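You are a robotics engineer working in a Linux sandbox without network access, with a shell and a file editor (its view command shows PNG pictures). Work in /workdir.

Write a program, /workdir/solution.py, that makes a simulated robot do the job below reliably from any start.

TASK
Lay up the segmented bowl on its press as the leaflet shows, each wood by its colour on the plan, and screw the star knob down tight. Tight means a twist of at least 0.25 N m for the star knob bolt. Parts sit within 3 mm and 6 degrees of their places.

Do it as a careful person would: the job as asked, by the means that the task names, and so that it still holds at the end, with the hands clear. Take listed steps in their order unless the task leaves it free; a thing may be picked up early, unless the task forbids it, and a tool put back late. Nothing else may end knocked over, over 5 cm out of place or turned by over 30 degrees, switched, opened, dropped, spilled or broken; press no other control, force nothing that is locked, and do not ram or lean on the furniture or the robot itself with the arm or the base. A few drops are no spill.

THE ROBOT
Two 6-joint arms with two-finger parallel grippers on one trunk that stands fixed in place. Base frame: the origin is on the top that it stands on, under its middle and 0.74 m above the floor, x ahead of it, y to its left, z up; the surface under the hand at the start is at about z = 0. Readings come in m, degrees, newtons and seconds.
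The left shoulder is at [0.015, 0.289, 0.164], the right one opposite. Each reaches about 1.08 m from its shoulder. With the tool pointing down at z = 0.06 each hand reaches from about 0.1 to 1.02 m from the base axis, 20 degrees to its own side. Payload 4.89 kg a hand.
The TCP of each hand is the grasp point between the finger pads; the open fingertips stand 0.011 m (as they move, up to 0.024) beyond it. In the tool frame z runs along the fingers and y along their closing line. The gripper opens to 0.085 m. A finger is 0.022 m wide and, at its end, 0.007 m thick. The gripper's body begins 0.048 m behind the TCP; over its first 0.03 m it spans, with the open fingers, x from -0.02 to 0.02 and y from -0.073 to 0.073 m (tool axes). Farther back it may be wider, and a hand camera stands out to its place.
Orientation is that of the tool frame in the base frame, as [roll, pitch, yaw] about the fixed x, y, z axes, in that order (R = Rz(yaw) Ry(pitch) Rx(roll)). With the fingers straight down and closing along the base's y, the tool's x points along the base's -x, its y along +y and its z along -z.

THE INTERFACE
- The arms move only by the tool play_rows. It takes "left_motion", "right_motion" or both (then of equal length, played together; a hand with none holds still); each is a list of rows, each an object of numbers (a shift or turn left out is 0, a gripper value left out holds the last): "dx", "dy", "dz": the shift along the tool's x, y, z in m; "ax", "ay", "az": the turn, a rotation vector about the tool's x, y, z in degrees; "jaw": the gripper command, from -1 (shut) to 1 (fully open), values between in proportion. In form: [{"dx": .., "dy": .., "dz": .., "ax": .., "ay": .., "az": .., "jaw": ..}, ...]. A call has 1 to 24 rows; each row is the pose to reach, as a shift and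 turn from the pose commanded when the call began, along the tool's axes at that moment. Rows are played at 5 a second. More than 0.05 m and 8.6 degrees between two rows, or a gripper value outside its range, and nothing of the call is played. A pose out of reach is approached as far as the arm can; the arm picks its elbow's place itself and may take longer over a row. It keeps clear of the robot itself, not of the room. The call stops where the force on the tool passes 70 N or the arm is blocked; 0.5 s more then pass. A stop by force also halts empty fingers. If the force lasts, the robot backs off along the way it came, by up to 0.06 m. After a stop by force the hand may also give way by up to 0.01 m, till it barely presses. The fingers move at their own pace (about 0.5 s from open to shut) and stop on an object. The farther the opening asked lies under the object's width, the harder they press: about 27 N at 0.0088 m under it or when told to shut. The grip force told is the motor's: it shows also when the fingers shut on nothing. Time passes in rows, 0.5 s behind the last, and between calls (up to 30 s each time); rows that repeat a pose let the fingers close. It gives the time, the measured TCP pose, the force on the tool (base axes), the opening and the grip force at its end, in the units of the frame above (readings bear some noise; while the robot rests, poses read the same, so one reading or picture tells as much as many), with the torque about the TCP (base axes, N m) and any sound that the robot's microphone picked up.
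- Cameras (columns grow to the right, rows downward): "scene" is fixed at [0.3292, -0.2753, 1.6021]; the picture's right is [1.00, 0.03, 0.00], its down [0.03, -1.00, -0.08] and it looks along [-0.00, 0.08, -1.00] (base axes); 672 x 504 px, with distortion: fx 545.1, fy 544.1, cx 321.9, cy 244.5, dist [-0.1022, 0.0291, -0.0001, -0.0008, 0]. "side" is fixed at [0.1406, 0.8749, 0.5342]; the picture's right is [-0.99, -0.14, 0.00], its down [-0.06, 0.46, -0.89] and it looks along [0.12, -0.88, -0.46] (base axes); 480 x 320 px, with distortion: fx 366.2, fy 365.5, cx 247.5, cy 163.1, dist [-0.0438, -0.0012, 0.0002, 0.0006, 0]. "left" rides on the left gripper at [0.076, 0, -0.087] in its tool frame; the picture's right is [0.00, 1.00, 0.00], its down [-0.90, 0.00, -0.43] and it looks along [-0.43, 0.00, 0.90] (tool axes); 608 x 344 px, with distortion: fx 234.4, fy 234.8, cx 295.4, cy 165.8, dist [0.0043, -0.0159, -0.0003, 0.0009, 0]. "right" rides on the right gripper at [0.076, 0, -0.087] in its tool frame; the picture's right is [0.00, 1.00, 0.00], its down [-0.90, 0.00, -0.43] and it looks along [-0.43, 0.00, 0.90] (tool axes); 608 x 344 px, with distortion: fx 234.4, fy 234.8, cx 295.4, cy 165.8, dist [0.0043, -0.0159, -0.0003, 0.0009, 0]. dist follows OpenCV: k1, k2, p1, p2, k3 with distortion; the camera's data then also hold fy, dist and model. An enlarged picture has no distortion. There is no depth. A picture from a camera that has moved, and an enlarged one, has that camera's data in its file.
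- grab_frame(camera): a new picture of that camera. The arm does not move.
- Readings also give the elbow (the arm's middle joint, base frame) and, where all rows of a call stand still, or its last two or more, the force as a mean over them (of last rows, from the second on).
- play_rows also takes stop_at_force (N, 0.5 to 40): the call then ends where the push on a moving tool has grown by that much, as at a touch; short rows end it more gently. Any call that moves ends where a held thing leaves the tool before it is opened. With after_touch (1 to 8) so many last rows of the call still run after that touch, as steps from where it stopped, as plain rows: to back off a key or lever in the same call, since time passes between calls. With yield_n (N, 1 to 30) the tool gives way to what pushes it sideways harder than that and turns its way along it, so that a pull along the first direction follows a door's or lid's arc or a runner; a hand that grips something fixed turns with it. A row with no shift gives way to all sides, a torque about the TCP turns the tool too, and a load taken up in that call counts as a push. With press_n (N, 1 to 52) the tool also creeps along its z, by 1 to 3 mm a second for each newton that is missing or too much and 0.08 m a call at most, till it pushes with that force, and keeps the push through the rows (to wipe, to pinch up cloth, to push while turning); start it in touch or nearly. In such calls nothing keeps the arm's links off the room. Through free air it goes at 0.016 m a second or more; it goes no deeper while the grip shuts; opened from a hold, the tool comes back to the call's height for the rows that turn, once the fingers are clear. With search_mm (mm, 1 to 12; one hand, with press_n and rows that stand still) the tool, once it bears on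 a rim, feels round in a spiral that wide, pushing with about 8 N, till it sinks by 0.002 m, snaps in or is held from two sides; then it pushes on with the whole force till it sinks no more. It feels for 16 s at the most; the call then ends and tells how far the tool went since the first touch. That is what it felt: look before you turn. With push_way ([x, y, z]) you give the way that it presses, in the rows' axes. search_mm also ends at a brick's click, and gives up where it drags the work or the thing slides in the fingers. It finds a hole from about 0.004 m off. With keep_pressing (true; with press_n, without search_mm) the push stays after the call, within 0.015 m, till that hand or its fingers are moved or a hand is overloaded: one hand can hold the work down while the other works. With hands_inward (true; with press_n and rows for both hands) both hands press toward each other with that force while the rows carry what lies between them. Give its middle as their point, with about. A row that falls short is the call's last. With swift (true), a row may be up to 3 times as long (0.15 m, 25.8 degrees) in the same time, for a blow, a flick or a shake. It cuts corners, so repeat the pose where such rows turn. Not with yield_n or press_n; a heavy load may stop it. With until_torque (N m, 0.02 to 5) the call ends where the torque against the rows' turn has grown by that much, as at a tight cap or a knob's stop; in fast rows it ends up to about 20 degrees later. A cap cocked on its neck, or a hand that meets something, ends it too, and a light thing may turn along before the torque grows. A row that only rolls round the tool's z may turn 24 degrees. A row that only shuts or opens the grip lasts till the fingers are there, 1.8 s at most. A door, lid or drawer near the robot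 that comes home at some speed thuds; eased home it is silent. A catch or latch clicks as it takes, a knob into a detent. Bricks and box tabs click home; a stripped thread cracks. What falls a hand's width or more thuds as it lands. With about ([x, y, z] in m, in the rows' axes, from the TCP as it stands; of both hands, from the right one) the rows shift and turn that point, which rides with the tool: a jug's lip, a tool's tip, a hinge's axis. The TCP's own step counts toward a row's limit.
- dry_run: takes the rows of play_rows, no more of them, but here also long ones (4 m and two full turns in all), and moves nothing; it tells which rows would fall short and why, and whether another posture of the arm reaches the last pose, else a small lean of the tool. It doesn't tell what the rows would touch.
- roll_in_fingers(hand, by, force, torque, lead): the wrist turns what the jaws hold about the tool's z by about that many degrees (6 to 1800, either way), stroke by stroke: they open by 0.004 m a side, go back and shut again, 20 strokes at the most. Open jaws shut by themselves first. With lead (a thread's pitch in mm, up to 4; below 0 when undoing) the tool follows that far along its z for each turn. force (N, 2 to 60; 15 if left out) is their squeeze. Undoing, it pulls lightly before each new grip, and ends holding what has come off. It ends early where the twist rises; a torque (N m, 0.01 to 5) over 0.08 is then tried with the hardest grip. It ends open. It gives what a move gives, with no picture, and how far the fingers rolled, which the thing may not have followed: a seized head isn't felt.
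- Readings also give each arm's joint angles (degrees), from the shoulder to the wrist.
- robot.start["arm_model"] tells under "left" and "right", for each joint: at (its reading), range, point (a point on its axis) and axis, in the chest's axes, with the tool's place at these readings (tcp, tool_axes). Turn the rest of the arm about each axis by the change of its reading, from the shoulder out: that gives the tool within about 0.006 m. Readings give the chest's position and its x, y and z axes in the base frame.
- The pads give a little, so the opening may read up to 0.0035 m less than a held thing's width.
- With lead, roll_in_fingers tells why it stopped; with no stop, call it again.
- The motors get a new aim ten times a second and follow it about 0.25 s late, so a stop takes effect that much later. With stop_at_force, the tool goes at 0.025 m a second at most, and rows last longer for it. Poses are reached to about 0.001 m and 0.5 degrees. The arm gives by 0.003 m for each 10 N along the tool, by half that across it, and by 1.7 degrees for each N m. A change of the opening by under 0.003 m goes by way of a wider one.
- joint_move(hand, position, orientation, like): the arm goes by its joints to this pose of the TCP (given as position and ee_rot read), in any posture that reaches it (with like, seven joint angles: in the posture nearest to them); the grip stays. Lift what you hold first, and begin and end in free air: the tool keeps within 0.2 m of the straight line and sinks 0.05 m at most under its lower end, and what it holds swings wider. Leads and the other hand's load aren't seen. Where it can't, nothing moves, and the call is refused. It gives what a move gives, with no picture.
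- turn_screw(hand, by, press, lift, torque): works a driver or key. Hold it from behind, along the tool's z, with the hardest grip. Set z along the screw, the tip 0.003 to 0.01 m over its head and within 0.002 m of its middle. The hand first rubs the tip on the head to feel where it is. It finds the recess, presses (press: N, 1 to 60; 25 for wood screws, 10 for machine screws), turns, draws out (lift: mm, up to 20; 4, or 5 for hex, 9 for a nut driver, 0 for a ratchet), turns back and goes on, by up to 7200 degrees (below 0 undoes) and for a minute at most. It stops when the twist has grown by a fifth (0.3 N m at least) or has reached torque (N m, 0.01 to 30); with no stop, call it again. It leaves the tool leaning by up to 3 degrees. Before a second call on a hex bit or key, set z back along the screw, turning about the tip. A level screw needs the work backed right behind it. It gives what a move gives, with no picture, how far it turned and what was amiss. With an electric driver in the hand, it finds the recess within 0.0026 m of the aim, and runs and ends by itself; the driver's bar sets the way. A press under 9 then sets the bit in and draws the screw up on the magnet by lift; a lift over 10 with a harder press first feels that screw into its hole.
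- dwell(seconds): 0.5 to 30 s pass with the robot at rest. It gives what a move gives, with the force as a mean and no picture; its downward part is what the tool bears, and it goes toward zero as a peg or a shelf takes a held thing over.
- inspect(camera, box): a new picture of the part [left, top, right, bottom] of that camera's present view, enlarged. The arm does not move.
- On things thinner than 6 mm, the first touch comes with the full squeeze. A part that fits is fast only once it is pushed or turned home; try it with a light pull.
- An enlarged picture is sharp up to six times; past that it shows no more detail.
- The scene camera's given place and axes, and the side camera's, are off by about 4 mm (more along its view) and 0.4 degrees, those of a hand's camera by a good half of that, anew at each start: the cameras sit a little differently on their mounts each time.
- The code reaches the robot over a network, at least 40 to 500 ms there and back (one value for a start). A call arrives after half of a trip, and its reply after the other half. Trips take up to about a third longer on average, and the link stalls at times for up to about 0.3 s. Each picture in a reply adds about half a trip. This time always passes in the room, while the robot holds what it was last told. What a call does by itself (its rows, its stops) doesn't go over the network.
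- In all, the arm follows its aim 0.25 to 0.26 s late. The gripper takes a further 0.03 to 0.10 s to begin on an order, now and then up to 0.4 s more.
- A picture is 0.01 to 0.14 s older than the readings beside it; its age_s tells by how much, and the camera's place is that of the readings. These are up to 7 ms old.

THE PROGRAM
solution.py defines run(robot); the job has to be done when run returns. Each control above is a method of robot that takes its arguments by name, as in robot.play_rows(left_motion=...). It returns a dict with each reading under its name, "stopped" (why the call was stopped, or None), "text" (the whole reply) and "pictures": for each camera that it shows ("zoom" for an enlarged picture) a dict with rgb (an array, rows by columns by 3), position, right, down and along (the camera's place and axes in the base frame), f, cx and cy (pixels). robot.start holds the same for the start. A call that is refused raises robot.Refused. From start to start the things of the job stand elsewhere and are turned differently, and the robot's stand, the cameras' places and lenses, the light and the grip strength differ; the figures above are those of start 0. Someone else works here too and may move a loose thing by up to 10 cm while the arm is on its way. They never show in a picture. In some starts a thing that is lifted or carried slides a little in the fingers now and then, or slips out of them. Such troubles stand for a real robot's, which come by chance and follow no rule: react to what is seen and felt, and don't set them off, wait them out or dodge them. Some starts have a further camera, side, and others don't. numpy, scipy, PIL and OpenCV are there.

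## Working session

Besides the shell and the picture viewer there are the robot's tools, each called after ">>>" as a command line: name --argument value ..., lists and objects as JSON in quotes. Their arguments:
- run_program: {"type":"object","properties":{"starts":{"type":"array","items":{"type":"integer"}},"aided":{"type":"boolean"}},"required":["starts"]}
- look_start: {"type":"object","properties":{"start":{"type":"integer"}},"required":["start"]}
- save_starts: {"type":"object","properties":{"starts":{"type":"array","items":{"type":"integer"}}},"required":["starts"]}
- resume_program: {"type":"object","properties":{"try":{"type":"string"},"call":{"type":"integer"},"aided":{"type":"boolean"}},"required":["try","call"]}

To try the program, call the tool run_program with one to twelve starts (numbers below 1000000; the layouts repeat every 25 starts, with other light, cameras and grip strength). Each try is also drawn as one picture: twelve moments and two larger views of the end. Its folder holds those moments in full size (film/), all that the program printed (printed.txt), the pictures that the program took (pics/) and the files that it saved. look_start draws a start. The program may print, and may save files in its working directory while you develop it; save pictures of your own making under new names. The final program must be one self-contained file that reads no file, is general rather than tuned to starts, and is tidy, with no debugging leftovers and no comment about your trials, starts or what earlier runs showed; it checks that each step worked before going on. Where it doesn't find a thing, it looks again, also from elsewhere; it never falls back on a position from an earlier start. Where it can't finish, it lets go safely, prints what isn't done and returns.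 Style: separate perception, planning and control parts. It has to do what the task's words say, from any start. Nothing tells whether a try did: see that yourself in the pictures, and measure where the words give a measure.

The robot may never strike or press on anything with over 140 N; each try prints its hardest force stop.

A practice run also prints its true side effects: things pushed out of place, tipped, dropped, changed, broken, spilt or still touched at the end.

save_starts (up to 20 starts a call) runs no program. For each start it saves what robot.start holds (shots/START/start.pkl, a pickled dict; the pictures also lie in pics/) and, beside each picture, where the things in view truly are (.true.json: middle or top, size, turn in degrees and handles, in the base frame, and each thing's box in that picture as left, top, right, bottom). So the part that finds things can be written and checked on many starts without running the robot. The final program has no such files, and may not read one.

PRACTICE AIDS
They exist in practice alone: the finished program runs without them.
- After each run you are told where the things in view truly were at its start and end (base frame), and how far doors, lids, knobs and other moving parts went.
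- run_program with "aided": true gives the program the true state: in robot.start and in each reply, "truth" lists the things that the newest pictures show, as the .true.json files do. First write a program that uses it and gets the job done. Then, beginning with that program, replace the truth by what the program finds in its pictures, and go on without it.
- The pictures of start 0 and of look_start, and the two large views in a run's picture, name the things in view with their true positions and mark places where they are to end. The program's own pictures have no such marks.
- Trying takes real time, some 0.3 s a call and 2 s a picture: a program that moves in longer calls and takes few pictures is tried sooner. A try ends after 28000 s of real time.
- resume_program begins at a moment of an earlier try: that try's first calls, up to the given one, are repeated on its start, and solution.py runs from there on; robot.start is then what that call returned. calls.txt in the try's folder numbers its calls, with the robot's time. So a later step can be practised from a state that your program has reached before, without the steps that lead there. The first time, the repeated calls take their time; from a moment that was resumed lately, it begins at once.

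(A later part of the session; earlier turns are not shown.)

```bash
cd /workdir; cat src/00_geometry.py src/10_models.py
```

```text
"""Lay up the segmented bowl on its press and screw the star knob down tight.

The order is the leaflet's: short cream, short brown, long red and long cream segments, each
at a field of its colour on the plan, then rim ring, pressure plate, washer and bolt.

The file has six parts: geometry, models, perception, planning, control and the job.
Lengths are in millimetres, angles in degrees and poses are 4 x 4 matrices; only the class
Link speaks to the robot, in the robot's units.
"""

import itertools
import math
from dataclasses import dataclass, field, replace
from functools import cached_property

import cv2
import numpy as np
from scipy.optimize import least_squares
from scipy.spatial.transform import Rotation


class Trouble(Exception):
    """A step did not work; the caller looks again and retries, or gives up."""


# ======================================================================================
# Geometry
# ======================================================================================

UP = np.array([0.0, 0.0, 1.0])


def unit(vectors):
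    vectors = np.asarray(vectors, float)
    return vectors / np.maximum(np.linalg.norm(vectors, axis=-1, keepdims=True), 1e-12)


def length(vectors):
    return np.linalg.norm(vectors, axis=-1)


def first_item(items):
    return items[0]


def heading(degrees):
    """Level unit vectors that point the given ways."""
    angle = np.radians(degrees)
    return np.stack([np.cos(angle), np.sin(angle), np.zeros_like(angle)], -1)


def bearing(vector):
    return math.degrees(math.atan2(vector[1], vector[0]))


def frame(position, rotation=np.eye(3)):
    pose = np.eye(4)
    pose[:3, :3], pose[:3, 3] = rotation, position
    return pose


def shift(x=0.0, y=0.0, z=0.0):
    return frame((x, y, z))


def turn(axis, degrees):
    cos, sin = math.cos(math.radians(degrees)), math.sin(math.radians(degrees))
    i, j = {"x": (1, 2), "y": (2, 0), "z": (0, 1)}[axis]
    pose = np.eye(4)
    pose[i, i], pose[i, j], pose[j, i], pose[j, j] = cos, -sin, sin, cos
    return pose


def flat(x, y, z=0.0, yaw=0.0):
    return shift(x, y, z) @ turn("z", yaw)


def inverse(pose):
    return frame(-pose[:3, :3].T @ pose[:3, 3], pose[:3, :3].T)


def carry(pose, points):
    return np.asarray(points, float) @ pose[:3, :3].T + pose[:3, 3]


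def to_twist(pose):
    """A pose as six numbers: its shift and its rotation vector."""
    return np.r_[pose[:3, 3], np.degrees(Rotation.from_matrix(pose[:3, :3]).as_rotvec())]


def from_twist(twist):
    return frame(twist[:3], cv2.Rodrigues(np.radians(np.asarray(twist[3:], float)))[0])


def apart(first, second):
    """How far two poses lie apart, and by what angle."""
    cos = (np.sum(first[:3, :3] * second[:3, :3]) - 1) / 2
    return length(first[:3, 3] - second[:3, 3]), math.degrees(math.acos(np.clip(cos, -1, 1)))


def lean(pose):
    """The angle between a pose's z axis and the vertical."""
    return math.degrees(math.acos(np.clip(pose[2, 2], -1, 1)))


def facing(direction):
    """A rotation whose z axis points along a direction."""
    z_axis = unit(direction)
    x_axis = unit(np.cross((0, 1, 0) if abs(z_axis[1]) < 0.9 else (1, 0, 0), z_axis))
    return np.c_[x_axis, np.cross(z_axis, x_axis), z_axis]


def straight(start, end, step, swing):
    """Poses along the straight way from start (left out) to end."""
    twist = to_twist(inverse(start) @ end)
    count = max(1, math.ceil(length(twist[:3]) / step), math.ceil(length(twist[3:]) / swing))
    return [start @ from_twist(twist * k / count) for k in range(1, count + 1)]


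def spaced(start, end, count):
    return np.linspace(np.asarray(start, float), np.asarray(end, float), count)


DOWN = turn("y", 180)


class Solid:
    """A convex prism, a cylinder or a tube that stands along the z axis of its pose."""

    def __init__(self, bottom, top, radius=0.0, bore=0.0, outline=None, pose=np.eye(4)):
        self.bottom, self.top, self.radius, self.bore = bottom, top, radius, bore
        self.pose, self.back = pose, inverse(pose)
        self.outline = None if outline is None else np.asarray(outline, float)
        rim = radius * heading(np.arange(0, 360, 15))[:, :2] if outline is None else self.outline
        sides = np.roll(rim, -1, 0) - rim
        self.normals = unit(np.c_[sides[:, 1], -sides[:, 0]])
        self.offsets = np.sum(self.normals * rim, 1)
        self.corners = carry(pose, [(x, y, z) for z in (bottom, top) for x, y in rim])

    def distance(self, points):
        """The signed distance from its surface."""
        local = carry(self.back, points)
        if self.outline is None:
            radial = np.hypot(local[..., 0], local[..., 1])
            across = radial - self.radius
            if self.bore:
                across = np.maximum(across, self.bore - radial)
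        else:
            across = np.max(local[..., :2] @ self.normals.T - self.offsets, -1)
        along = np.maximum(self.bottom - local[..., 2], local[..., 2] - self.top)
        outside = np.hypot(np.maximum(across, 0), np.maximum(along, 0))
        return outside + np.minimum(np.maximum(across, along), 0)


def box(x_range, y_range, z_range, pose=np.eye(4)):
    (x0, x1), (y0, y1) = x_range, y_range
    return Solid(*z_range, outline=[(x0, y0), (x1, y0), (x1, y1), (x0, y1)], pose=pose)


# ======================================================================================
# Models: the parts, the fixtures and the hand
# ======================================================================================

PLAN_HEIGHT, DISC_HEIGHT, PRESS_RADIUS = 18.0, 32.0, 126.0
INNER_FIELDS, OUTER_FIELDS, HALF_FIELD = (77.0, 99.0), (102.0, 119.5), 20.16
SEGMENT_HEIGHT, DOWEL_HEIGHT, DOWEL_RADIUS = 22.0, 9.0, 3.0
SHORT_RADIUS, LONG_RADIUS = 58.0, 70.0
RING_HEIGHT, RING_BORE, RING_RADIUS, RING_HOLES = 12.0, 63.5, 93.0, 78.0
SPIGOT_HEIGHT, PLATE_TOP, RECESS_FLOOR, BOSS_TOP = 6.5, 15.5, 32.5, 36.5
WASHER_HEIGHT = 12.7
SHAFT_LENGTH, COLLAR_HEIGHT, KNOB_TOP, KNOB_RADIUS, THREAD_PITCH = 104.0, 8.0, 26.0, 26.3, 1.5
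FULL_OPENING = 85.0


def circle(centre, radius, count, start=0.0, end=360.0):
    """Points of a level circle, each with its tangent."""
    angles = start + (np.arange(count) + 0.5) / count * (end - start)
    return np.c_[np.asarray(centre, float) + radius * heading(angles), heading(angles + 90)]


def line(start, end, spacing=3.0):
    """Points of a straight edge, each with its tangent."""
    start, end = np.asarray(start, float), np.asarray(end, float)
    count = max(2, round(length(end - start) / spacing))
    points = spaced(start, end, count + 2)[1:-1]
    return np.c_[points, np.tile(unit(end - start), (count, 1))]


def fingertip(opening):
    """How far the fingertips stand beyond the TCP."""
    return np.interp(opening, [0, 28, 45, 60, 85], [24.0, 23.7, 21.9, 19.0, 10.6])


@dataclass(eq=False)
class Grip:
    """A way to hold a part. An exact grip lines the part up well enough to fit it."""
    tool: np.ndarray
    width: float
    cost: float
    exact: bool


def grips_round(axes, width, depths, cost=0.0, exact=lambda angle: False, angles=range(0, 360, 15)):
    """Grips that close along the y axis of axes and come from all round it, at angle 0 from +z."""
    return [Grip(axes @ turn("y", angle) @ DOWN @ turn("z", flip) @ shift(z=depth - fingertip(width)),
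                 width, cost + 0.3 * rank, exact(angle))
            for angle in angles for flip in (0, 180) for rank, depth in enumerate(depths)]


@dataclass(eq=False)
class Shape:
    """What is known of a kind of thing, in its own frame.

    edges holds points with tangents; rods holds (x, y, bottom, top, radius) of upright round
    pieces, whose outline depends on the view. rests are poses in which it lies on the table, the
    usual one first; there it looks the same again after a turn by period. A reversible thing is
    the same upside down. Its heart is the middle of its bulk. clear_support is the share of its
    edges that a good picture bears out.
    """
    name: str
    colour: str
    solids: list
    edges: np.ndarray = field(default_factory=lambda: np.zeros((0, 6)))
    rods: list = field(default_factory=list)
    grips: list = field(default_factory=list)
    rests: list = field(default_factory=lambda: [np.eye(4)])
    period: float = 360.0
    reversible: bool = False
    heart: tuple = None
    clear_support: float = 0.8

    def __post_init__(self):
        self.corners = np.vstack([solid.corners for solid in self.solids])
        self.centre = (self.corners.min(0) + self.corners.max(0)) / 2
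        self.heart = self.centre if self.heart is None else np.asarray(self.heart, float)
        self.reach = length(self.corners - self.centre).max()
        axes = [spaced((x, y, bottom), (x, y, top), 12) for x, y, bottom, top, _ in self.rods]
        self.skin = np.vstack([self.corners, self.edges[::2, :3], *axes])

    def distance(self, points):
        return np.min([solid.distance(points) for solid in self.solids], 0)

    @cached_property
    def surface(self):
        """Points spread evenly over it, and their normals."""
        points = np.random.default_rng(0).uniform(self.corners.min(0) - 1, self.corners.max(0) + 1, (40000, 3))
        points = points[np.abs(self.distance(points)) < 0.6][:260]
        slopes = [self.distance(points + step) - self.distance(points - step) for step in 0.1 * np.eye(3)]
        return points, unit(np.transpose(slopes))


@dataclass(eq=False)
class Thing:
    shape: Shape
    pose: np.ndarray

    @property
    def centre(self):
        return carry(self.pose, self.shape.centre)

    @property
    def corners(self):
        return carry(self.pose, self.shape.corners)

    def distance(self, points):
        return self.shape.distance(carry(inverse(self.pose), points))

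    def tidied(self):
        """The same thing, described with its z axis upward and its y axis level where its symmetry allows."""
        pose = self.pose
        if self.shape.reversible and lean(pose) > 90:
            pose = pose @ shift(z=2 * self.shape.centre[2]) @ turn("y", 180)
        if self.shape in (PLATE, WASHER, BOLT) and lean(pose) > 3:
            pose = pose @ turn("z", bearing(-pose[2, :2]))
        return Thing(self.shape, pose)


def segment_shape(name, colour, outer, inner, width, hole, dowels):
    top, half = SEGMENT_HEIGHT, width / 2
    outline = [(-inner / 2, -half), (inner / 2, -half), (outer / 2, half), (-outer / 2, half)]
    solids = [Solid(0, top, outline=outline)]
    solids += [Solid(top, top + DOWEL_HEIGHT, DOWEL_RADIUS, pose=shift(x, y)) for x, y in dowels]
    edges = []
    for first, second in zip(outline, outline[1:] + outline[:1]):
        edges += [line((*first, z), (*second, z)) for z in (0, top)] + [line((*first, 0), (*first, top))]
    edges += [circle((side * hole[0], hole[1], z), hole[2], 14) for side in (-1, 1) for z in (0, top)]
    edges += [circle((x, y, top + DOWEL_HEIGHT - 1), DOWEL_RADIUS - 0.3, 12) for x, y in dowels]
    rods = [(x, y, top + 1, top + DOWEL_HEIGHT - 2, DOWEL_RADIUS) for x, y in dowels]
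    grips = grips_round(shift(z=top / 2), width, (6, 2, -2), exact=lambda angle: angle == 0)
    grips += grips_round(flat(0, half - 5, top / 2, 90), outer, (6, 2), cost=2.0)
    # by the ends, as near to the outer face as the fingers get while it lies on that face
    grips += grips_round(flat(0, half - 10, 10, 90), outer - 1.5, (0,), cost=4.0, angles=(-45,))
    on_inner_face = shift(z=half) @ turn("x", 90)
    return Shape(name, colour, solids, np.vstack(edges), rods, grips, [np.eye(4), on_inner_face], reversible=not dowels)


def round_grips(width, tip_height, radius=0.0, angles=(0,), cost=0.0):
    """Grips from above on a round part, through its middle or on its band at a radius."""
    return [grip for yaw in range(0, 360 if radius else 180, 15)
            for grip in grips_round(turn("z", yaw) @ shift(0, radius, tip_height), width, (0,), cost,
                                    lambda angle: True, angles)]


def ring_shape():
    holes = RING_HOLES * heading(np.arange(0, 360, 90)) + RING_HEIGHT * UP
    solids = [Solid(0, RING_HEIGHT - 1, RING_RADIUS, RING_BORE), Solid(0, RING_HEIGHT, RING_RADIUS - 1, RING_BORE + 1)]
    edges = [circle((0, 0, RING_HEIGHT), RING_BORE + 1, 60), circle((0, 0, RING_HEIGHT - 1), RING_RADIUS, 90)]
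    edges += [circle(hole, 3.55, 20) for hole in holes]
    grips = round_grips(RING_RADIUS - RING_BORE, 2.5, (RING_RADIUS + RING_BORE) / 2)
    return Shape("rim ring", "brown", solids, np.vstack(edges), grips=grips, period=90, reversible=True,
                 clear_support=0.7)


def plate_shape():
    solids = [Solid(SPIGOT_HEIGHT, PLATE_TOP - 1, 84.2), Solid(0, PLATE_TOP, 62, 6), Solid(0, BOSS_TOP - 1, 25, 17),
              Solid(0, BOSS_TOP, 24, 18), Solid(0, RECESS_FLOOR, 25, 7.3)]
    edges = [circle((0, 0, PLATE_TOP - 1), 84.2, 90), circle((0, 0, BOSS_TOP - 1), 25, 40),
             circle((0, 0, BOSS_TOP), 17.8, 40), circle((0, 0, RECESS_FLOOR - 1.5), 5.73, 20)]
    grips = round_grips(50, PLATE_TOP + 3) + round_grips(50, PLATE_TOP + 5, angles=(-15, 15), cost=1.0)
    grips += round_grips(50, PLATE_TOP + 7.5, angles=(-30, 30), cost=2.0)
    return Shape("pressure plate", "tan", solids, np.vstack(edges), grips=grips, period=0)


def washer_shape():
    solids = [Solid(1, WASHER_HEIGHT - 1, 16, 6.3), Solid(0, WASHER_HEIGHT, 15, 7.3)]
    edges = [circle((0, 0, z), radius, count)
             for face, bevel in ((0, 1), (WASHER_HEIGHT, WASHER_HEIGHT - 1))
             for z, radius, count in ((face, 15, 48), (bevel, 16, 48), (face, 7.3, 24), (bevel, 6.3, 24))]
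    above_boss = BOSS_TOP - RECESS_FLOOR + 1
    grips = round_grips(32, above_boss) + round_grips(32, above_boss + 2.8, angles=(-15, 15), cost=2.5)
    for yaw in range(0, 180, 30):
        grips += grips_round(flat(0, 0, WASHER_HEIGHT / 2, yaw), 32, (2, -2), 2.0, angles=(-45, -30, -15, 15, 30, 45))
    return Shape("washer", "grey", solids, np.vstack(edges), [(0, 0, 1, WASHER_HEIGHT - 1, 16)], grips, period=0,
                 reversible=True, clear_support=0.7)


def bolt_shape():
    solids = [Solid(-SHAFT_LENGTH, 0, 4.6), Solid(0, COLLAR_HEIGHT, 11.5), Solid(COLLAR_HEIGHT, KNOB_TOP, 21.5),
              Solid(COLLAR_HEIGHT + 3, KNOB_TOP - 3, KNOB_RADIUS - 1)]
    edges = [circle((0, 0, -SHAFT_LENGTH), 4, 16), circle((0, 0, 0), 11.5, 24)]
    edges += [circle((0, 0, z), 21.5, 36) for z in (COLLAR_HEIGHT, KNOB_TOP)]
    rods = [(0, 0, -SHAFT_LENGTH + 2, -2, 4.6), (0, 0, 1, COLLAR_HEIGHT - 1, 11.5)]
    grips = grips_round(shift(z=(COLLAR_HEIGHT + KNOB_TOP) / 2), 2 * KNOB_RADIUS, (12, 7))
    for grip in grips:
        shaft = -grip.tool[2, :3]
        grip.exact = shaft[0] > 0.2 and shaft[2] > 0.2
        grip.cost += 5 * max(0.0, shaft[0] - 0.72)
    for below in (18, 35, 52, 70):
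        grips += grips_round(shift(z=-below), 9.5, (6, 3), 1.5 + below / 30,
                             angles=(*range(60, 121, 15), *range(240, 301, 15)))
    lying = shift(z=21.8) @ turn("y", 80.5)
    return Shape("star knob bolt", "grey", solids, np.vstack(edges), rods, grips, [lying], heart=(0, 0, 15), clear_support=0.65)


def leaflet_shape():
    """A sloping sheet on a stand; its frame lies in the middle of its lower edge."""
    slope = turn("y", 29)
    return Shape("leaflet", "mixed", [box((0, 6), (-212, 212), (0, 306), slope), box((60, 190), (-212, 212), (0, 100))],
                 heart=(60, 0, 105))


SHORT_DOWELS = [(-12.68, 5.75), (12.68, 5.75)]
SHORT_CREAM = segment_shape("short cream segment", "cream", 58.85, 35.5, 28, (8.45, -4.67, 3.35), SHORT_DOWELS)
SHORT_BROWN = segment_shape("short brown segment", "brown", 58.85, 35.5, 28, (8.45, -4.67, 3.35), SHORT_DOWELS)
LONG_RED = segment_shape("long red segment", "red", 69.3, 44.5, 30, (12.68, -6.25, 3.5), [(0, 8)])
LONG_CREAM = segment_shape("long cream segment", "cream", 69.3, 44.5, 30, (12.68, -6.25, 3.5), [])
SEGMENTS = (SHORT_CREAM, SHORT_BROWN, LONG_RED, LONG_CREAM)
RING, PLATE, WASHER, BOLT, LEAFLET = ring_shape(), plate_shape(), washer_shape(), bolt_shape(), leaflet_shape()
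PRESS = Shape("press", "mixed", [Solid(0, PLAN_HEIGHT, PRESS_RADIUS), Solid(PLAN_HEIGHT, DISC_HEIGHT, 68),
                               Solid(DISC_HEIGHT, DISC_HEIGHT + DOWEL_HEIGHT, 57, 51)], period=0)
HOLDER = Shape("bolt holder", "tan", [Solid(0, 40, 38), Solid(40, 70, 32), Solid(70, 90, 24), Solid(90, 111, 18)], period=0)
MAST = Shape("mast", "grey", [Solid(0, 32, 52), Solid(0, 120, 28), box((-130, 74), (-27, 27), (82, 113)),
                               Solid(0, 650, 22, pose=shift(z=110) @ turn("y", -14)),
                               box((-260, -70), (-100, 100), (700, 900))])
ARM_BASE = Shape("arm base", "grey", [Solid(0, 100, 75), Solid(100, 230, 60)])
# The press stands in the middle of the bench, and the room is given in a level frame at the press.
BENCH = np.array([(-430.0, -645.0), (450.0, 645.0)])
ROOM = Shape("wall and next benches", "grey", [
    box((455, 600), (-1600, 1600), (0, 1500)),
    *(box(x_range, y_range, (0, height)) for y_range in ((700, 1600), (-1600, -700))
      for x_range, height in (((-450, 460), 130), ((150, 460), 310)))])

CAMERA_MOUNT = frame((75.8, 0.1, -87.0), (turn("y", -25.5) @ turn("z", 90))[:3, :3])


def hand_balls(opening):
    """The gripper with its camera as rows of (x, y, z, radius) in the tool frame; fingers first."""
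    tip, half = fingertip(opening), opening / 2
    finger = [(x, half + 3.5, tip - 3.5, 3.5) for x in (-7.5, 0, 7.5)]
    finger += [(x, half + 6.5, tip - back, 6.5) for x in (-5, 5) for back in (11, 20, 29)]
    finger += [(x, half + 13, tip - 40, 10) for x in (-5, 5)] + [(x, half + 22, tip - 52, 11) for x in (-9, 9)]
    finger += [(x, half / 2 + 37, tip / 2 - 70, 13) for x in (-6, 6)] + [(0, half / 4 + 42, -80, 19)]
    finger += [(x, 12 + (half + 2) * share, tip * share - 62 + 22 * share, 8) for x in (-12, 0, 12) for share in (0.2, 0.55)]
    body = [(0, 0, -100, 40), (0, 0, -130, 40), (83, 0, -97, 23), (55, 0, -112, 20), (-47, 0, -98, 17)]
    return np.array([(x, side * y, z, radius) for side in (-1, 1) for x, y, z, radius in finger] + body)
```

```bash
cd /workdir; cat src/20_picture.py src/21_edges.py
```

```text
# ======================================================================================
# Perception
# ======================================================================================

class Picture:
    """A picture without distortion; its pose has x to the right, y downward and z along the view.

    table_tint is how its camera sees the bare table, once that is known.
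    """

    def __init__(self, rgb, pose, focal, centre, table_tint=None):
        self.rgb, self.pose, self.focal, self.centre = rgb, pose, focal, np.asarray(centre, float)
        self.size = np.array(rgb.shape[1::-1])
        self.table_tint = table_tint

    @classmethod
    def from_reply(cls, data):
        left, _, right = np.linalg.svd(np.array([data["right"], data["down"], data["along"]], float).T)
        pose = frame(1000 * np.asarray(data["position"], float), left @ right)
        return cls(np.asarray(data["rgb"]), pose, float(data["f"]), (data["cx"], data["cy"]))

    def placed(self, pose, table_tint=None):
        return Picture(self.rgb, pose, self.focal, self.centre, self.table_tint if table_tint is None else table_tint)

    @property
    def eye(self):
        return self.pose[:3, 3]

    @property
    def pixels(self):
        return np.dstack(np.meshgrid(*map(np.arange, self.size)))

    @cached_property
    def smooth(self):
        return cv2.GaussianBlur(self.rgb.astype(np.float32), (0, 0), 0.7)

    @property
    def tints(self):
        """ln(red / green), ln(blue / green) and ln(green) of each pixel."""
        logs = np.log(self.smooth + 4)
        return np.dstack([logs[..., 0] - logs[..., 1], logs[..., 2] - logs[..., 1], logs[..., 1]])

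    def project(self, points):
        local = (points - self.eye) @ self.pose[:3, :3]
        return self.centre + self.focal * local[..., :2] / np.maximum(local[..., 2:], 1.0)

    def on_level(self, pixels, height):
        """The points at a height that pixels show."""
        pixels = (np.asarray(pixels, float) - self.centre) / self.focal
        rays = np.concatenate([pixels, np.ones_like(pixels[..., :1])], -1) @ self.pose[:3, :3].T
        return self.eye + rays * (height - self.eye[2]) / rays[..., 2:]

    def holds(self, pixels, border=0.0):
        return np.all((pixels >= border) & (pixels <= self.size - 1 - border), -1)

    def pixels_per_mm(self, point):
        return self.focal / max((point - self.eye) @ self.pose[:3, 2], 1.0)

    def frame_round(self, points, border):
        """The box [left, top, right, bottom] in this view that holds the points with a border."""
        pixels, border = self.project(points), border * self.pixels_per_mm(np.mean(points, 0))
        low = np.clip(pixels.min(0) - border, 0, self.size - 60)
        return np.r_[low, np.clip(pixels.max(0) + border, low + 60, self.size)]


def top_view(pictures, x_range, y_range, scale):
    """Pictures from one place, redrawn as one view straight down, scale pixels to the mm of table.

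    What none of them shows is black.
    """
    eye = pictures[0].eye
    size = int((x_range[1] - x_range[0]) * scale), int((y_range[1] - y_range[0]) * scale)
    view = Picture(np.zeros((size[1], size[0], 3), np.uint8), frame(eye, np.diag([1.0, -1, -1])), scale * eye[2],
                   (scale * (eye[0] - x_range[0]), scale * (y_range[1] - eye[1])))
    points = view.on_level(view.pixels, 0.0)
    for picture in pictures:
        pixels = picture.project(points).astype(np.float32)
        shown = picture.holds(pixels, 2)
        view.rgb[shown] = np.maximum(cv2.remap(picture.rgb, pixels, None, cv2.INTER_LINEAR)[shown], 1)
    return view


def outline(thing, eye):
    """A thing's edges as seen from a place: points with tangents, in its own frame."""
    eye, edges = carry(inverse(thing.pose), eye), [thing.shape.edges]
    for x, y, bottom, top, radius in thing.shape.rods:
        towards = eye[:2] - (x, y)
        if length(towards) > 1.5 * radius:
            for side in (-1, 1):
                way = bearing(towards) + side * math.degrees(math.acos(radius / length(towards)))
                foot = (x, y, 0) + radius * heading(way)
                edges.append(line(foot + bottom * UP, foot + top * UP, 2.0))
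    return np.vstack(edges)


def in_sight(points, eye, things, balls):
    """Which points neither things nor the robot's balls hide from the eye."""
    rays = unit(eye - points)
    steps = points[:, None] + rays[:, None] * np.array([1, 2, 3.5, 6, 9, 13, 18, 24, 31, 40, 52, 68, 90])[:, None]
    seen = np.ones(len(points), bool)
    for thing in things:
        near = length(steps - thing.centre) < thing.shape.reach
        if near.any():
            seen[np.nonzero(near)[0][thing.distance(steps[near]) < -0.12]] = False
    offsets = balls[None, :, :3] - points[:, None]
    along = np.sum(offsets * rays[:, None], -1)
    between = (along > 0) & (along < length(eye - points)[:, None] - balls[:, 3])
    return seen & ~np.any(between & (np.sum(offsets**2, -1) - along**2 < balls[:, 3] ** 2), 1)


def find_edges(picture, pose, edges, reach, contrast=None):
    """Looks across each model edge, up to reach pixels to either side, for the edge in the picture.

    contrast gives, for each point, the change of colour expected towards the left of its tangent.
    Returns the pixels found, the directions looked along, and where there was an edge.
    """
    pixels = picture.project(carry(pose, edges[:, :3]))
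    ahead = picture.project(carry(pose, edges[:, :3] + 0.2 * edges[:, 3:])) - pixels
    along = unit(ahead)
    across = np.c_[along[:, 1], -along[:, 0]]
    offsets = np.arange(-math.ceil(reach) - 1.5, math.ceil(reach) + 1.6, 0.5)
    profile = 0
    for aside in (-1.5, 0, 1.5):
        where = pixels[:, None] + offsets[:, None] * across[:, None] + aside * along[:, None]
        profile += cv2.remap(picture.smooth, where.astype(np.float32), None, cv2.INTER_CUBIC,
                             borderMode=cv2.BORDER_REPLICATE) / 3
    change, offsets = (profile[:, 4:] - profile[:, :-4]) / 2, offsets[2:-2]
    if contrast is None:
        strength = length(change - 0.6 * change.mean(-1, keepdims=True))
    else:
        strength = np.sum(change * contrast[:, None], -1)
    rows = np.arange(len(edges))
    peaks = (strength[:, 1:-1] >= strength[:, :-2]) & (strength[:, 1:-1] >= strength[:, 2:])
    best = 1 + np.argmax(peaks * strength[:, 1:-1] * np.exp(-(offsets[1:-1] / reach) ** 2), 1)
    before, peak, after = (strength[rows, best + k] for k in (-1, 0, 1))
    found = offsets[best] + 0.25 * (before - after) / np.minimum(before - 2 * peak + after, -1e-6)
    good = peaks[rows, best - 1] & (peak > 0.6 + 0.012 * profile.mean((1, 2)))
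    return pixels + np.where(good, found, 0)[:, None] * across, across, good


def rightly_matched(model, found, across, scale):
    """Which edges found in a picture lie nearer to their own model edge than to one beside it."""
    aside = np.sum((model[None] - model[:, None]) * across[:, None], -1)
    error = np.sum((found - model) * across, 1)[:, None]
    ahead = np.sqrt(np.maximum(length(model[None] - model[:, None]) ** 2 - aside**2, 0))
    rival = (np.abs(across @ across.T) > 0.95) & (ahead < 3 * scale) & (np.abs(aside) > 0.3 * scale + 0.15 * ahead)
    return ~np.any(rival & (np.abs(error - aside) < np.abs(error)), 1)


def solve(misfit, start, spread):
    """The values, near zero as spread says, that make a misfit in pixels small; outliers count little."""
    free = np.flatnonzero(spread)

    def expand(scaled):
        values = np.zeros(len(spread))
        values[free] = scaled * spread[free]
        return values

    def robust(scaled):
        errors = misfit(expand(scaled))
        return np.r_[errors * np.sqrt(np.log1p(errors**2) / np.maximum(errors**2, 1e-12)), 2 * scaled]

    return expand(least_squares(robust, start[free] / spread[free], method="lm", xtol=1e-4, ftol=1e-5).x)


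def refine(thing, views, spread, reaches, others=(), axes=None):
    """Fits a thing's edges to views, each a picture with the robot's balls at that moment.

    spread says how far the pose may be off along and about axes (the thing's own if none are
    given); reaches are the search widths of the rounds, in mm. Returns the thing at its fitted
    pose, and the share of its edges in sight that the pictures bear out.
    """
    axes = thing.pose @ shift(*thing.shape.centre) if axes is None else axes
    held, values, spread = inverse(axes) @ thing.pose, np.zeros(6), np.array(spread, float)

    def pose_for(twist):
        return axes @ from_twist(twist) @ held

    def errors(twist):
        pose = pose_for(twist)
        return [np.sum((picture.project(carry(pose, points)) - pixels) * across, 1)
                for picture, points, pixels, across, _ in matches]

    for reach in reaches:
        trial, matches, beside = Thing(thing.shape, pose_for(values)), [], []
        for picture, balls in views:
            edges, scale = outline(trial, picture.eye), picture.pixels_per_mm(trial.centre)
            points = carry(trial.pose, edges[:, :3])
            apart_from_others = np.all([other.distance(points) > 2 for other in others], 0)
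            edges = edges[picture.holds(picture.project(points), 4) & apart_from_others
                          & in_sight(points, picture.eye, [trial, *others], balls)]
            if len(edges):
                model = picture.project(carry(trial.pose, edges[:, :3]))
                pixels, across, good = find_edges(picture, trial.pose, edges, max(1.5, reach * scale))
                good &= rightly_matched(model, pixels, across, scale)
                matches.append((picture, edges[good, :3], pixels[good], across[good], max(0.8, 0.45 * scale)))
                beside.append(length(model[:, None] - model[good]) < 1.4 * scale)
        if sum(len(match[1]) for match in matches) < 12:
            return thing, 0.0
        values = solve(lambda twist: np.concatenate(errors(twist)), values, spread)
    # Of two edges close beside each other, as at a bevel, a picture may show only one.
    borne_out = np.concatenate([near[:, np.abs(error) < match[4]].any(1)
                                for near, error, match in zip(beside, errors(values), matches)])
    return Thing(thing.shape, pose_for(values)), borne_out.sum() / max(len(borne_out), 0.2 * len(thing.shape.edges))


def quarter_turn(picture, pose, radius, height):
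    """The logarithms of the colours round a circle, degree by degree, summed over its four quarters."""
    pixels = picture.project(carry(pose, radius * heading(np.arange(360)) + height * UP))
    colours = cv2.remap(picture.smooth, pixels[None].astype(np.float32), None, cv2.INTER_LINEAR)
    return np.log(colours + 4).reshape(4, 90, 3).sum(0)


def by_its_holes(picture, ring):
    """The rim ring, turned so that its holes lie on the dark spots of its band."""
    brightness = quarter_turn(picture, ring.pose, RING_HOLES, RING_HEIGHT)[:, 0]
    spots = sum(np.roll(brightness, step) for step in (-1, 0, 1)) - 0.75 * sum(np.roll(brightness, step) for step in (-6, -5, 5, 6))
    return Thing(RING, ring.pose @ turn("z", np.argmin(spots)))


@dataclass
class Plan:
    """The plan on the press. Its frame has a cream inner field at 0 degrees; red_at is -22.5 or 22.5."""
    pose: np.ndarray
    red_at: float

    @classmethod
    def read(cls, view, press):
        """The plan as a top view shows it: the rings of fields repeat four times a turn."""
        def phase(fields, weights):
            colours = quarter_turn(view, press.pose, np.mean(fields), PLAN_HEIGHT)
            return math.degrees(np.angle(colours @ weights @ np.exp(4j * np.radians(np.arange(90))))) / 4

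        cream, red = phase(INNER_FIELDS, (0, 1, 0)), phase(OUTER_FIELDS, (1, -1, 0))
        return cls(press.pose @ turn("z", cream), 22.5 if (red - cream) % 90 < 45 else -22.5)

    def seats(self, shape):
        """The poses in which a segment or the rim ring may sit."""
        first = {SHORT_CREAM: 0.0, SHORT_BROWN: 45.0, LONG_CREAM: -self.red_at}.get(shape, self.red_at)
        layer = 2 if shape is RING else int(shape in (LONG_RED, LONG_CREAM))
        place = shift(0, (SHORT_RADIUS, LONG_RADIUS, 0)[layer], DISC_HEIGHT + layer * SEGMENT_HEIGHT)
        return [self.pose @ turn("z", first + 90 * k - 90) @ place for k in range(4)]

    def fields(self):
        """Each kind of field: its colour, its inner and outer radius, and where the first of its four lies."""
        return [("cream", *INNER_FIELDS, 0.0), ("brown", *INNER_FIELDS, 45.0),
                ("cream", *OUTER_FIELDS, -self.red_at), ("red", *OUTER_FIELDS, self.red_at)]

    def coloured(self, picture):
        """Each kind of field's colour, with the pixels of a picture that look towards it."""
        local = carry(inverse(self.pose), picture.on_level(picture.pixels, PLAN_HEIGHT))
        radius, angle = length(local[..., :2]), np.degrees(np.arctan2(local[..., 1], local[..., 0]))
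        return [(colour, (radius > inner) & (radius < outer) & (np.abs((angle - middle + 45) % 90 - 45) < HALF_FIELD))
                for colour, inner, outer, middle in self.fields()]

    def edges(self):
        """The borders of the fields, each run with the field on its left, and the contrast there."""
        edges, contrast, centre = [], [], PLAN_HEIGHT * UP
        for (colour, inner, outer, middle), k in itertools.product(self.fields(), range(4)):
            wider = -0.7 if colour == "cream" else 0.0
            low, high = middle + 90 * k - HALF_FIELD, middle + 90 * k + HALF_FIELD
            sides = [centre + np.outer(ends, heading(way)) + wider * heading(way + aside)
                     for ends, way, aside in (((inner, outer), low, -90), ((outer, inner), high, 90))]
            border = np.vstack([circle(centre, outer + wider, 12, low + 1, high - 1),
                                circle(centre, inner - wider, 12, low + 1, high - 1) * (1, 1, 1, -1, -1, -1),
                                *(line(*side) for side in sides)])
            edges.append(border)
            contrast += [(0, 0, 1) if colour == "cream" else (0, -1, 0)] * len(border)
        edges = np.vstack(edges)
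        outside_disc = length(edges[:, :2]) > 80
        return edges[outside_disc], np.array(contrast, float)[outside_disc]


def fit_plan(plan, views, things, camera_spread, reaches):
    """Fits the plan to views, and with it the error of the camera's mounting.

    Returns the plan, that error, and the share of the fields' borders that the pictures bear out.
    """
    edges, contrast = plan.edges()
    spread = np.r_[20, 20, 1.5 * any(camera_spread), 0, 0, 10, camera_spread]
    values = np.zeros(12)

    def errors(trial):
        pose, error = plan.pose @ from_twist(trial[:6]), from_twist(trial[6:])
        return np.concatenate([np.sum((picture.placed(picture.pose @ error).project(carry(pose, points)) - pixels)
                                      * across, 1) for picture, points, pixels, across in matches])

    for reach in reaches:
        pose, matches, count = plan.pose @ from_twist(values[:6]), [], 0
        for picture, balls in views:
            moved = picture.placed(picture.pose @ from_twist(values[6:]))
            points = carry(pose, edges[:, :3])
            seen = moved.holds(moved.project(points), 6) & in_sight(points, moved.eye, things, balls)
            if seen.any():
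                width = max(2.0, reach * moved.pixels_per_mm(pose[:3, 3]))
                pixels, across, good = find_edges(moved, pose, edges[seen], width, contrast[seen])
                matches.append((picture, edges[seen][good, :3], pixels[good], across[good]))
                count += seen.sum()
        if sum(len(match[1]) for match in matches) < 60:
            return plan, np.eye(4), 0.0
        values = solve(errors, values, spread)
    support = np.sum(np.abs(errors(values)) < 1) / count
    return Plan(plan.pose @ from_twist(values[:6]), plan.red_at), from_twist(values[6:]), support
```

```bash
cd /workdir; cat src/22_finder.py src/23_search.py src/24_world.py
```

```text
# the tints of each colour, less the table's
COLOURS = {
    "table": [(0.0, 0.0, 0.0), (0.0, -0.03, -0.7)],
    "grey": [(0.38, -0.02, 0.5), (0.34, -0.05, -0.9), (0.14, -0.03, -1.6)],
    "cream": [(0.5, -0.26, 0.3), (0.45, -0.16, 1.0)],
    "tan": [(0.62, -0.45, 0.0), (0.84, -0.7, 0.0)],
    "brown": [(0.74, -0.29, -0.7)],
    "red": [(1.3, -0.35, -0.6)],
}


def colour_labels(picture):
    """For each pixel, which of the job's colours it has."""
    tints, weights = picture.tints - picture.table_tint, np.array([1, 1, 0.15], np.float32)
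    return np.argmin([np.min([np.sum(((tints - np.float32(tint)) * weights) ** 2, -1) for tint in tones], 0)
                      for tones in COLOURS.values()], 0)


def grown(mask, pixels):
    size = 2 * round(pixels) + 1
    return cv2.dilate(mask.astype(np.uint8), cv2.getStructuringElement(cv2.MORPH_ELLIPSE, (size, size))) > 0


def hull_of_largest(mask):
    """The convex hull of a mask's largest patch."""
    patches, _ = cv2.findContours(mask.astype(np.uint8), cv2.RETR_EXTERNAL, cv2.CHAIN_APPROX_SIMPLE)
    hull = np.zeros(mask.shape, np.uint8)
    if patches:
        cv2.fillConvexPoly(hull, cv2.convexHull(max(patches, key=cv2.contourArea)), 1)
    return hull > 0


def silhouette(picture, thing, corner=(0, 0), size=None):
    """The pixels that a thing covers, in the whole picture or in a window of it."""
    def filled(points):
        local = (carry(thing.pose, points) - picture.eye) @ picture.pose[:3, 2]
        pixels = picture.project(carry(thing.pose, points[local > 20])) - corner
        mask = np.zeros(tuple(picture.size if size is None else size)[::-1], np.uint8)
        if len(pixels) > 2:
            cv2.fillConvexPoly(mask, cv2.convexHull(np.round(16 * pixels).astype(np.int32)), 1, shift=4)
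        return mask > 0

    covered = False
    for solid in thing.shape.solids:
        part = filled(solid.corners)
        if solid.bore:
            ends = [carry(solid.pose, circle((0, 0, z), solid.bore, 36)[:, :3]) for z in (solid.bottom, solid.top)]
            part &= ~(filled(ends[0]) & filled(ends[1]))
        covered = covered | part
    return covered


def robot_silhouette(picture, balls):
    mask = np.zeros(picture.rgb.shape[:2], np.uint8)
    for *centre, radius in balls:
        if (centre - picture.eye) @ picture.pose[:3, 2] > 1.3 * radius:
            rim = np.array(centre) + radius * heading(np.arange(0, 360, 30)) @ facing(picture.eye - centre).T
            cv2.fillConvexPoly(mask, cv2.convexHull(np.round(picture.project(rim)).astype(np.int32)), 1)
    return mask > 0


class Finder:
    """Finds things on the table by their colour and silhouette, in a top view of 1 pixel to the mm."""

    def __init__(self, view, balls, fixtures, doubt, bounds):
        """Searches within bounds. The robot's balls and the fixtures are left out, with a border of doubt mm."""
        self.view = view
        places = view.on_level(view.pixels, 0.0)[..., :2]
        table = np.all((places > bounds[0]) & (places < bounds[1]), -1) & view.rgb.any(-1)
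        robot = np.any([robot_silhouette(view, balls), *(silhouette(view, thing) for thing in fixtures)], 0)
        view.table_tint = np.median(view.tints[table & ~robot], 0)
        labels = colour_labels(view)
        self.colours = {name: (labels == index) & view.rgb.any(-1) for index, name in enumerate(COLOURS)}
        self.colours["mixed"] = ~self.colours["table"]
        table &= hull_of_largest(self.colours["table"] & ~grown(robot, doubt) & table)
        self.open = table & ~(grown(robot, doubt) & (self.colours["grey"] | robot & self.colours["table"]))

    def account_for(self, thing, doubt=3.0):
        """Takes a thing's pixels out of the search."""
        covered = silhouette(self.view, thing)
        covered |= grown(covered, doubt) & ~self.colours["table"]
        self.open &= ~covered | (self.colours["grey"] if thing.shape is HOLDER else False)

    def _evidence(self, shape):
        """1 where a pixel speaks for the shape, -1 where it speaks against it."""
        return np.select([~self.open, self.colours[shape.colour], self.colours["table"]], [0, 1, -1], 0.25).astype(np.float32)

    def _template(self, shape, place, yaw):
        """A thing at rest with its heart over a place, its picture, and where the picture's corner lies."""
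        heart = carry(shape.rests[0], shape.heart)
        thing = Thing(shape, flat(*place[:2], 0, yaw) @ shift(-heart[0], -heart[1]) @ shape.rests[0])
        pixels = self.view.project(thing.corners)
        corner = np.floor(pixels.min(0) - 6).astype(int)
        return thing, silhouette(self.view, thing, corner, np.ceil(pixels.max(0) + 7).astype(int) - corner), corner

    def _promise(self, shape):
        """For each pixel, how much its surroundings look like the shape's heart."""
        span = round(shape.reach + 20)
        place = self.view.on_level(self.view.size / 2, 0.0)
        kernel = 0.0
        for yaw in np.arange(0, max(shape.period, 1), 30):
            thing = self._template(shape, place, yaw)[0]
            corner = np.round(self.view.project(carry(thing.pose, shape.heart))) - span
            kernel += silhouette(self.view, thing, corner, (2 * span + 1,) * 2)
        kernel = kernel.astype(np.float32) ** 3
        return cv2.filter2D(self._evidence(shape), -1, kernel / kernel.sum(), borderType=cv2.BORDER_CONSTANT)

    def _slide(self, shape, evidence, place, yaw, reach):
        """The best fit of one silhouette within reach of a place: score, place, yaw and thing."""
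        thing, mask, corner = self._template(shape, place, yaw)
        border = grown(mask, 4) & ~grown(mask, 1)
        offset = np.float32([[1, 0, reach - corner[0]], [0, 1, reach - corner[1]]])
        window = cv2.warpAffine(evidence, offset, (mask.shape[1] + 2 * reach, mask.shape[0] + 2 * reach))
        inside, spill = (cv2.matchTemplate(values, np.float32(part / part.sum()), cv2.TM_CCORR)
                         for values, part in ((window, mask), (np.maximum(window, 0), border)))
        _, score, _, best = cv2.minMaxLoc(inside - 0.6 * spill)
        step = np.array([best[0] - reach, reach - best[1], 0]) / self.view.pixels_per_mm(thing.centre)
        return score, place + step, yaw, Thing(shape, frame(step) @ thing.pose)

    def _match(self, shape, pixel):
        """The pose near a pixel in which the shape fits best, and its score."""
        evidence, reach = self._evidence(shape), round(8 + shape.reach / 4)
        place = self.view.on_level(pixel, carry(shape.rests[0], shape.heart)[2])
        yaws = range(-40, 41, 10) if shape is LEAFLET else range(0, 360, 10) if shape.period == 360 else [0]
        _, place, yaw, _ = max((self._slide(shape, evidence, place, yaw, reach) for yaw in yaws), key=first_item)
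        score, _, _, thing = max((self._slide(shape, evidence, place, yaw + more, 8) for more in range(-6, 7, 2)),
                                 key=first_item)
        return score, thing

    def find(self, shapes, most=1, least_score=0.4):
        """Up to so many things of shapes that share a colour, the clearest first."""
        promise, found = self._promise(shapes[0]), []
        for _ in range(most + 5):
            _, peak, _, pixel = cv2.minMaxLoc(promise)
            if peak < 0.05:
                break
            cv2.circle(promise, pixel, round(0.5 * shapes[0].reach), -1.0, -1)
            score, thing = max((self._match(shape, pixel) for shape in shapes), key=first_item)
            if score > least_score:
                found.append((score, thing))
                promise[silhouette(self.view, thing)] = -1
        kept = []
        for score, thing in sorted(found, key=first_item, reverse=True):
            if len(kept) < most and all(other.distance(thing.centre) > 0 for other in kept):
                thing.score = score #DEV
                kept.append(thing)
                self.account_for(thing)
        return kept


# how often a thing of each colour (the rows; the last stands for anything else) is seen as each colour
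SEEN_AS = np.array([[0.90, 0.04, 0.02, 0.02, 0.01, 0.01],
                    [0.04, 0.58, 0.25, 0.05, 0.07, 0.01],
                    [0.01, 0.05, 0.65, 0.26, 0.02, 0.01],
                    [0.01, 0.02, 0.07, 0.80, 0.07, 0.03],
                    [0.01, 0.08, 0.03, 0.08, 0.75, 0.05],
                    [0.01, 0.01, 0.01, 0.05, 0.03, 0.89],
                    [0.10, 0.40, 0.25, 0.10, 0.10, 0.05]])
GOOD_SUPPORT = 0.6


def colour_index(colour):
    return [*COLOURS, "mixed"].index(colour)


def evidence(view, shape, backdrop):
    """For each pixel, from -1 to 1, how much better the shape explains its colour than the backdrop does."""
    picture, balls = view
    odds = np.clip(np.log(SEEN_AS[colour_index(shape.colour)] / SEEN_AS) / 2, -1, 1).astype(np.float32)
    return odds[backdrop, colour_labels(picture)] * (picture.rgb.any(-1) & ~robot_silhouette(picture, balls))


def likely_places(view, shape, backdrop, most):
    """The pixels round which a picture shows most of a shape's colour that nothing known explains."""
    picture = view[0]
    size = 0.35 * min(shape.reach, 40.0) * picture.pixels_per_mm(picture.eye * (1, 1, 0))
    promise, pixels = cv2.GaussianBlur(np.maximum(evidence(view, shape, backdrop), -0.3), (0, 0), size), []
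    promise[backdrop == colour_index("mixed")] = 0
    for _ in range(most):
        _, peak, _, pixel = cv2.minMaxLoc(promise)
        if peak > 0.18:
            pixels.append(pixel)
            cv2.circle(promise, pixel, round(4 * size), 0.0, -1)
    return pixels


def covering_poses(thing, pictures, evidences, spread, axes, most):
    """Different poses, within spread of a thing's along and about axes, in which it covers most evidence."""
    chance, held, spread = np.random.default_rng(0), inverse(axes) @ thing.pose, np.array(spread, float)
    points, normals = carry(held, thing.shape.surface[0]), thing.shape.surface[1] @ held[:3, :3].T

    def scores(twists):
        turns = (axes[:3, :3] @ Rotation.from_rotvec(twists[:, 3:], degrees=True).as_matrix()).swapaxes(1, 2)
        places, outward = points @ turns + carry(axes, twists[:, :3])[:, None], normals @ turns
        total = 0.1 * np.minimum(places[..., 2].min(1) + 1.5, 0)
        for picture, values in zip(pictures, evidences):
            rays = picture.eye - places
            areas = np.maximum(np.sum(outward * rays, -1), 0) / length(rays) ** 3
            covered = cv2.remap(values, picture.project(places).astype(np.float32), None, cv2.INTER_LINEAR)
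            total += 4 * length(picture.eye - thing.centre) ** 2 * np.mean(areas * covered, 1) / len(pictures)
        return total

    twists = chance.uniform(-spread, spread, (300 * most, 6))
    for step, kept in zip(np.geomspace(0.3, 0.012, 20), np.geomspace(20 * most, 4 * most, 20).astype(int)):
        twists = twists[np.argsort(-scores(twists))[:kept]]
        trials = twists[:, None] + chance.normal(0, step, (kept, 10, 6)) * np.minimum(spread, 80)
        trials = np.concatenate([twists[:, None], np.clip(trials, -1.5 * spread, 1.5 * spread)], 1)
        twists = trials[np.arange(kept), scores(trials.reshape(-1, 6)).reshape(kept, -1).argmax(1)]
    poses = []
    for twist in twists[np.argsort(-scores(twists))]:
        pose = Thing(thing.shape, axes @ from_twist(twist) @ held).tidied().pose
        if len(poses) < most and all(np.any(np.greater(apart(pose, other), (3, 8))) for other in poses):
            poses.append(pose)
    return poses


def search(thing, views, world, wide, narrow, axes, most=4):
    """Finds a thing by its colour within a wide spread, then by its edges within a narrow one.

    Returns the best fit and its support.
    """
    others = world.near(thing, 90)
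    evidences = [evidence(view, thing.shape, world.backdrop(view[0], thing)) for view in views]
    poses = covering_poses(thing, [picture for picture, _ in views], evidences, wide, axes, most)
    fits = [refine(Thing(thing.shape, pose), views, narrow, (4.0, 2.5, 1.5, 0.8, 0.5), others,
                   axes @ shift(*carry(inverse(axes), carry(pose, carry(inverse(thing.pose), axes[:3, 3])))))
            for pose in poses]
    return max(fits, key=lambda fit: fit[1])


def follow(thing, view, world, narrow, reaches, wide, axes):
    """Fits a thing near where it is believed to be; where its edges do not fit clearly, searches wider."""
    fit = refine(thing, [view], narrow, reaches, world.near(thing), axes)
    if fit[1] < thing.shape.clear_support:
        searched = search(thing, [view], world, wide, narrow, axes)
        fit = searched if searched[1] > fit[1] + 0.05 else fit
    return fit


def at_rest(thing, view, world, doubt):
    """Fits a thing that rests within doubt mm of where it is believed to be."""
    height, tilt = (4.0, 4.0) if lean(thing.pose) > 3 else (1.5, 0.7)
    narrow = np.array([doubt, doubt, height, tilt, tilt, min(doubt, 8.0) * bool(thing.shape.period)])
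    reaches = [reach for reach in (6.0, 3.0) if reach <= doubt] + [1.5, 0.8, 0.5]
    return follow(thing, view, world, narrow, reaches, narrow * (1.5, 1.5, 0.5, 0.5, 0.5, 1.5), frame(thing.centre))


def in_hand(thing, view, world, tool):
    """Fits a thing that the pads hold: it may have slid between them, or turned about their line."""
    return follow(thing, view, world, (3.0, 0.8, 3.0, 1.5, 5.0, 1.5), (4.0, 2.0, 1.0, 0.6), (14, 1, 14, 4, 30, 2), tool)


def anywhere(shape, place, views, world):
    """Fits a part that lies near a place, in any pose, to views from several sides."""
    guess, leeway = Thing(shape, frame(place - shape.heart)), 20 + 0.4 * shape.reach
    thing, support = search(guess, views, world, (leeway, leeway, 35, 180, 180, 180), (4, 4, 4, 8, 8, 8),
                            frame(place), 14)
    sunk = min((other.distance(carry(thing.pose, shape.surface[0])).min() for other in world.near(thing)), default=0)
    return thing.tidied(), support * (sunk > -9)


COUNTS = {SHORT_CREAM: 4, SHORT_BROWN: 4, LONG_RED: 4, LONG_CREAM: 4, RING: 1, PLATE: 1, WASHER: 1, BOLT: 1}
SEARCH_ORDER = ((PLATE,), (RING,), (HOLDER,), (SHORT_BROWN,), (LONG_RED,), (SHORT_CREAM, LONG_CREAM), (BOLT,), (WASHER,))
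UNSEEN = Shape("what may stand on the table", "mixed", [
    box((290, 850), (-700, 700), (0, 115)), box((-100, 850), (-700, 700), (0, 40)),
    box((0, 6), (-300, 300), (0, 306), shift(590, 150) @ turn("y", 29))])
WITHIN_REACH = np.array([(-40.0, -720.0), (770.0, 560.0)])


class World:
    """What is known to stand where."""

    def __init__(self, shoulders):
        self.robot = [Thing(MAST, np.eye(4))] + [Thing(ARM_BASE, shift(x, y)) for x, y, _ in shoulders]
        self.fixtures = [Thing(UNSEEN, np.eye(4))]
        self.loose, self.seated = [], []
        self.room = Thing(ROOM, shift(350))
        self.plan = None

    @property
    def bench(self):
        """The two far corners of the table's top."""
        return BENCH + self.room.pose[:2, 3]

    def things(self, without=None):
        everything = [self.room, *self.robot, *self.fixtures, *self.loose, *self.seated]
        return [thing for thing in everything if thing is not without]

    def near(self, thing, distance=60.0):
        return [other for other in self.things(thing) if other.distance(thing.centre) < distance + thing.shape.reach]

    def count(self, shape):
        return sum(thing.shape is shape for thing in self.seated)

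    def on_press(self, shape):
        return next(thing for thing in self.seated if thing.shape is shape)

    def missing(self):
        """The kinds of parts of which fewer are known than the job needs."""
        return [shape for shape, count in COUNTS.items()
                if sum(thing.shape is shape for thing in self.loose + self.seated) < count]

    def over_press(self, place):
        return length(place[:2] - self.plan.pose[:2, 3]) < PRESS_RADIUS

    def backdrop(self, picture, without=None):
        """For each pixel of a picture, the colour that what is known would give it."""
        places = picture.on_level(picture.pixels, 0.0)
        ahead = (places - picture.eye) @ picture.pose[:3, 2] > 0
        table = ahead & np.all((places[..., :2] > self.bench[0]) & (places[..., :2] < self.bench[1]), -1)
        labels = np.where(table, colour_index("table"), colour_index("mixed"))
        press, *leaflet = self.fixtures
        labels[silhouette(picture, press)] = colour_index("tan")
        for colour, covered in self.plan.coloured(picture):
            labels[covered & ahead] = colour_index(colour)
        for thing in self.seated + sorted(self.loose, key=lambda other: other.centre[2]):
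            if thing is not without:
                labels[silhouette(picture, thing)] = colour_index(thing.shape.colour)
        for thing in leaflet + self.robot:
            labels[grown(silhouette(picture, thing), 4)] = colour_index("mixed")
        return labels

    def find_fixtures(self, view, balls):
        """Finds the press with its plan, and the leaflet."""
        finder = Finder(view, balls, self.robot, 18, WITHIN_REACH)
        press, leaflet = finder.find([PRESS], least_score=0.6), finder.find([LEAFLET], least_score=0.12)
        if not press:
            raise Trouble("the press is not in sight")
        self.plan = fit_plan(Plan.read(view, press[0]), [(view, balls)], press, np.zeros(6), (6, 3, 2))[0]
        self.fixtures = [Thing(PRESS, self.plan.pose), *leaflet]
        self.room = Thing(ROOM, shift(*self.plan.pose[:2, 3]))

    def find_loose(self, view, balls, doubt):
        """Replaces what is known of the loose things by what a top view of the whole table shows."""
        finder = Finder(view, balls, self.robot, doubt, self.bench)
        for thing in self.fixtures + self.seated:
            finder.account_for(thing)
        self.loose = []
        for shapes in SEARCH_ORDER:
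            wanted = sum(COUNTS.get(shape, 1) - self.count(shape) for shape in shapes)
            self.loose += finder.find(shapes, wanted) if wanted else []
        self.loose = [by_its_holes(view, thing) if thing.shape is RING else thing for thing in self.loose]

    def seats(self, shape):
        """The poses in which a kind of part may go onto the press now."""
        if shape in (PLATE, WASHER, BOLT):
            below, height = {PLATE: (RING, RING_HEIGHT - SPIGOT_HEIGHT), WASHER: (PLATE, RECESS_FLOOR),
                             BOLT: (WASHER, WASHER_HEIGHT)}[shape]
            x, y, z = (self.plan.seats(RING)[0] if below is RING else self.on_press(below).pose)[:3, 3]
            return [flat(x, y, z + height, yaw) for yaw in range(0, 360, 30)]
        return [seat for seat in self.plan.seats(shape)
                if all(length(seat[:3, 3] - thing.pose[:3, 3]) > 10 for thing in self.seated)]

    def note_seated(self, thing):
        self.loose.remove(thing)
        self.seated.append(thing)
```

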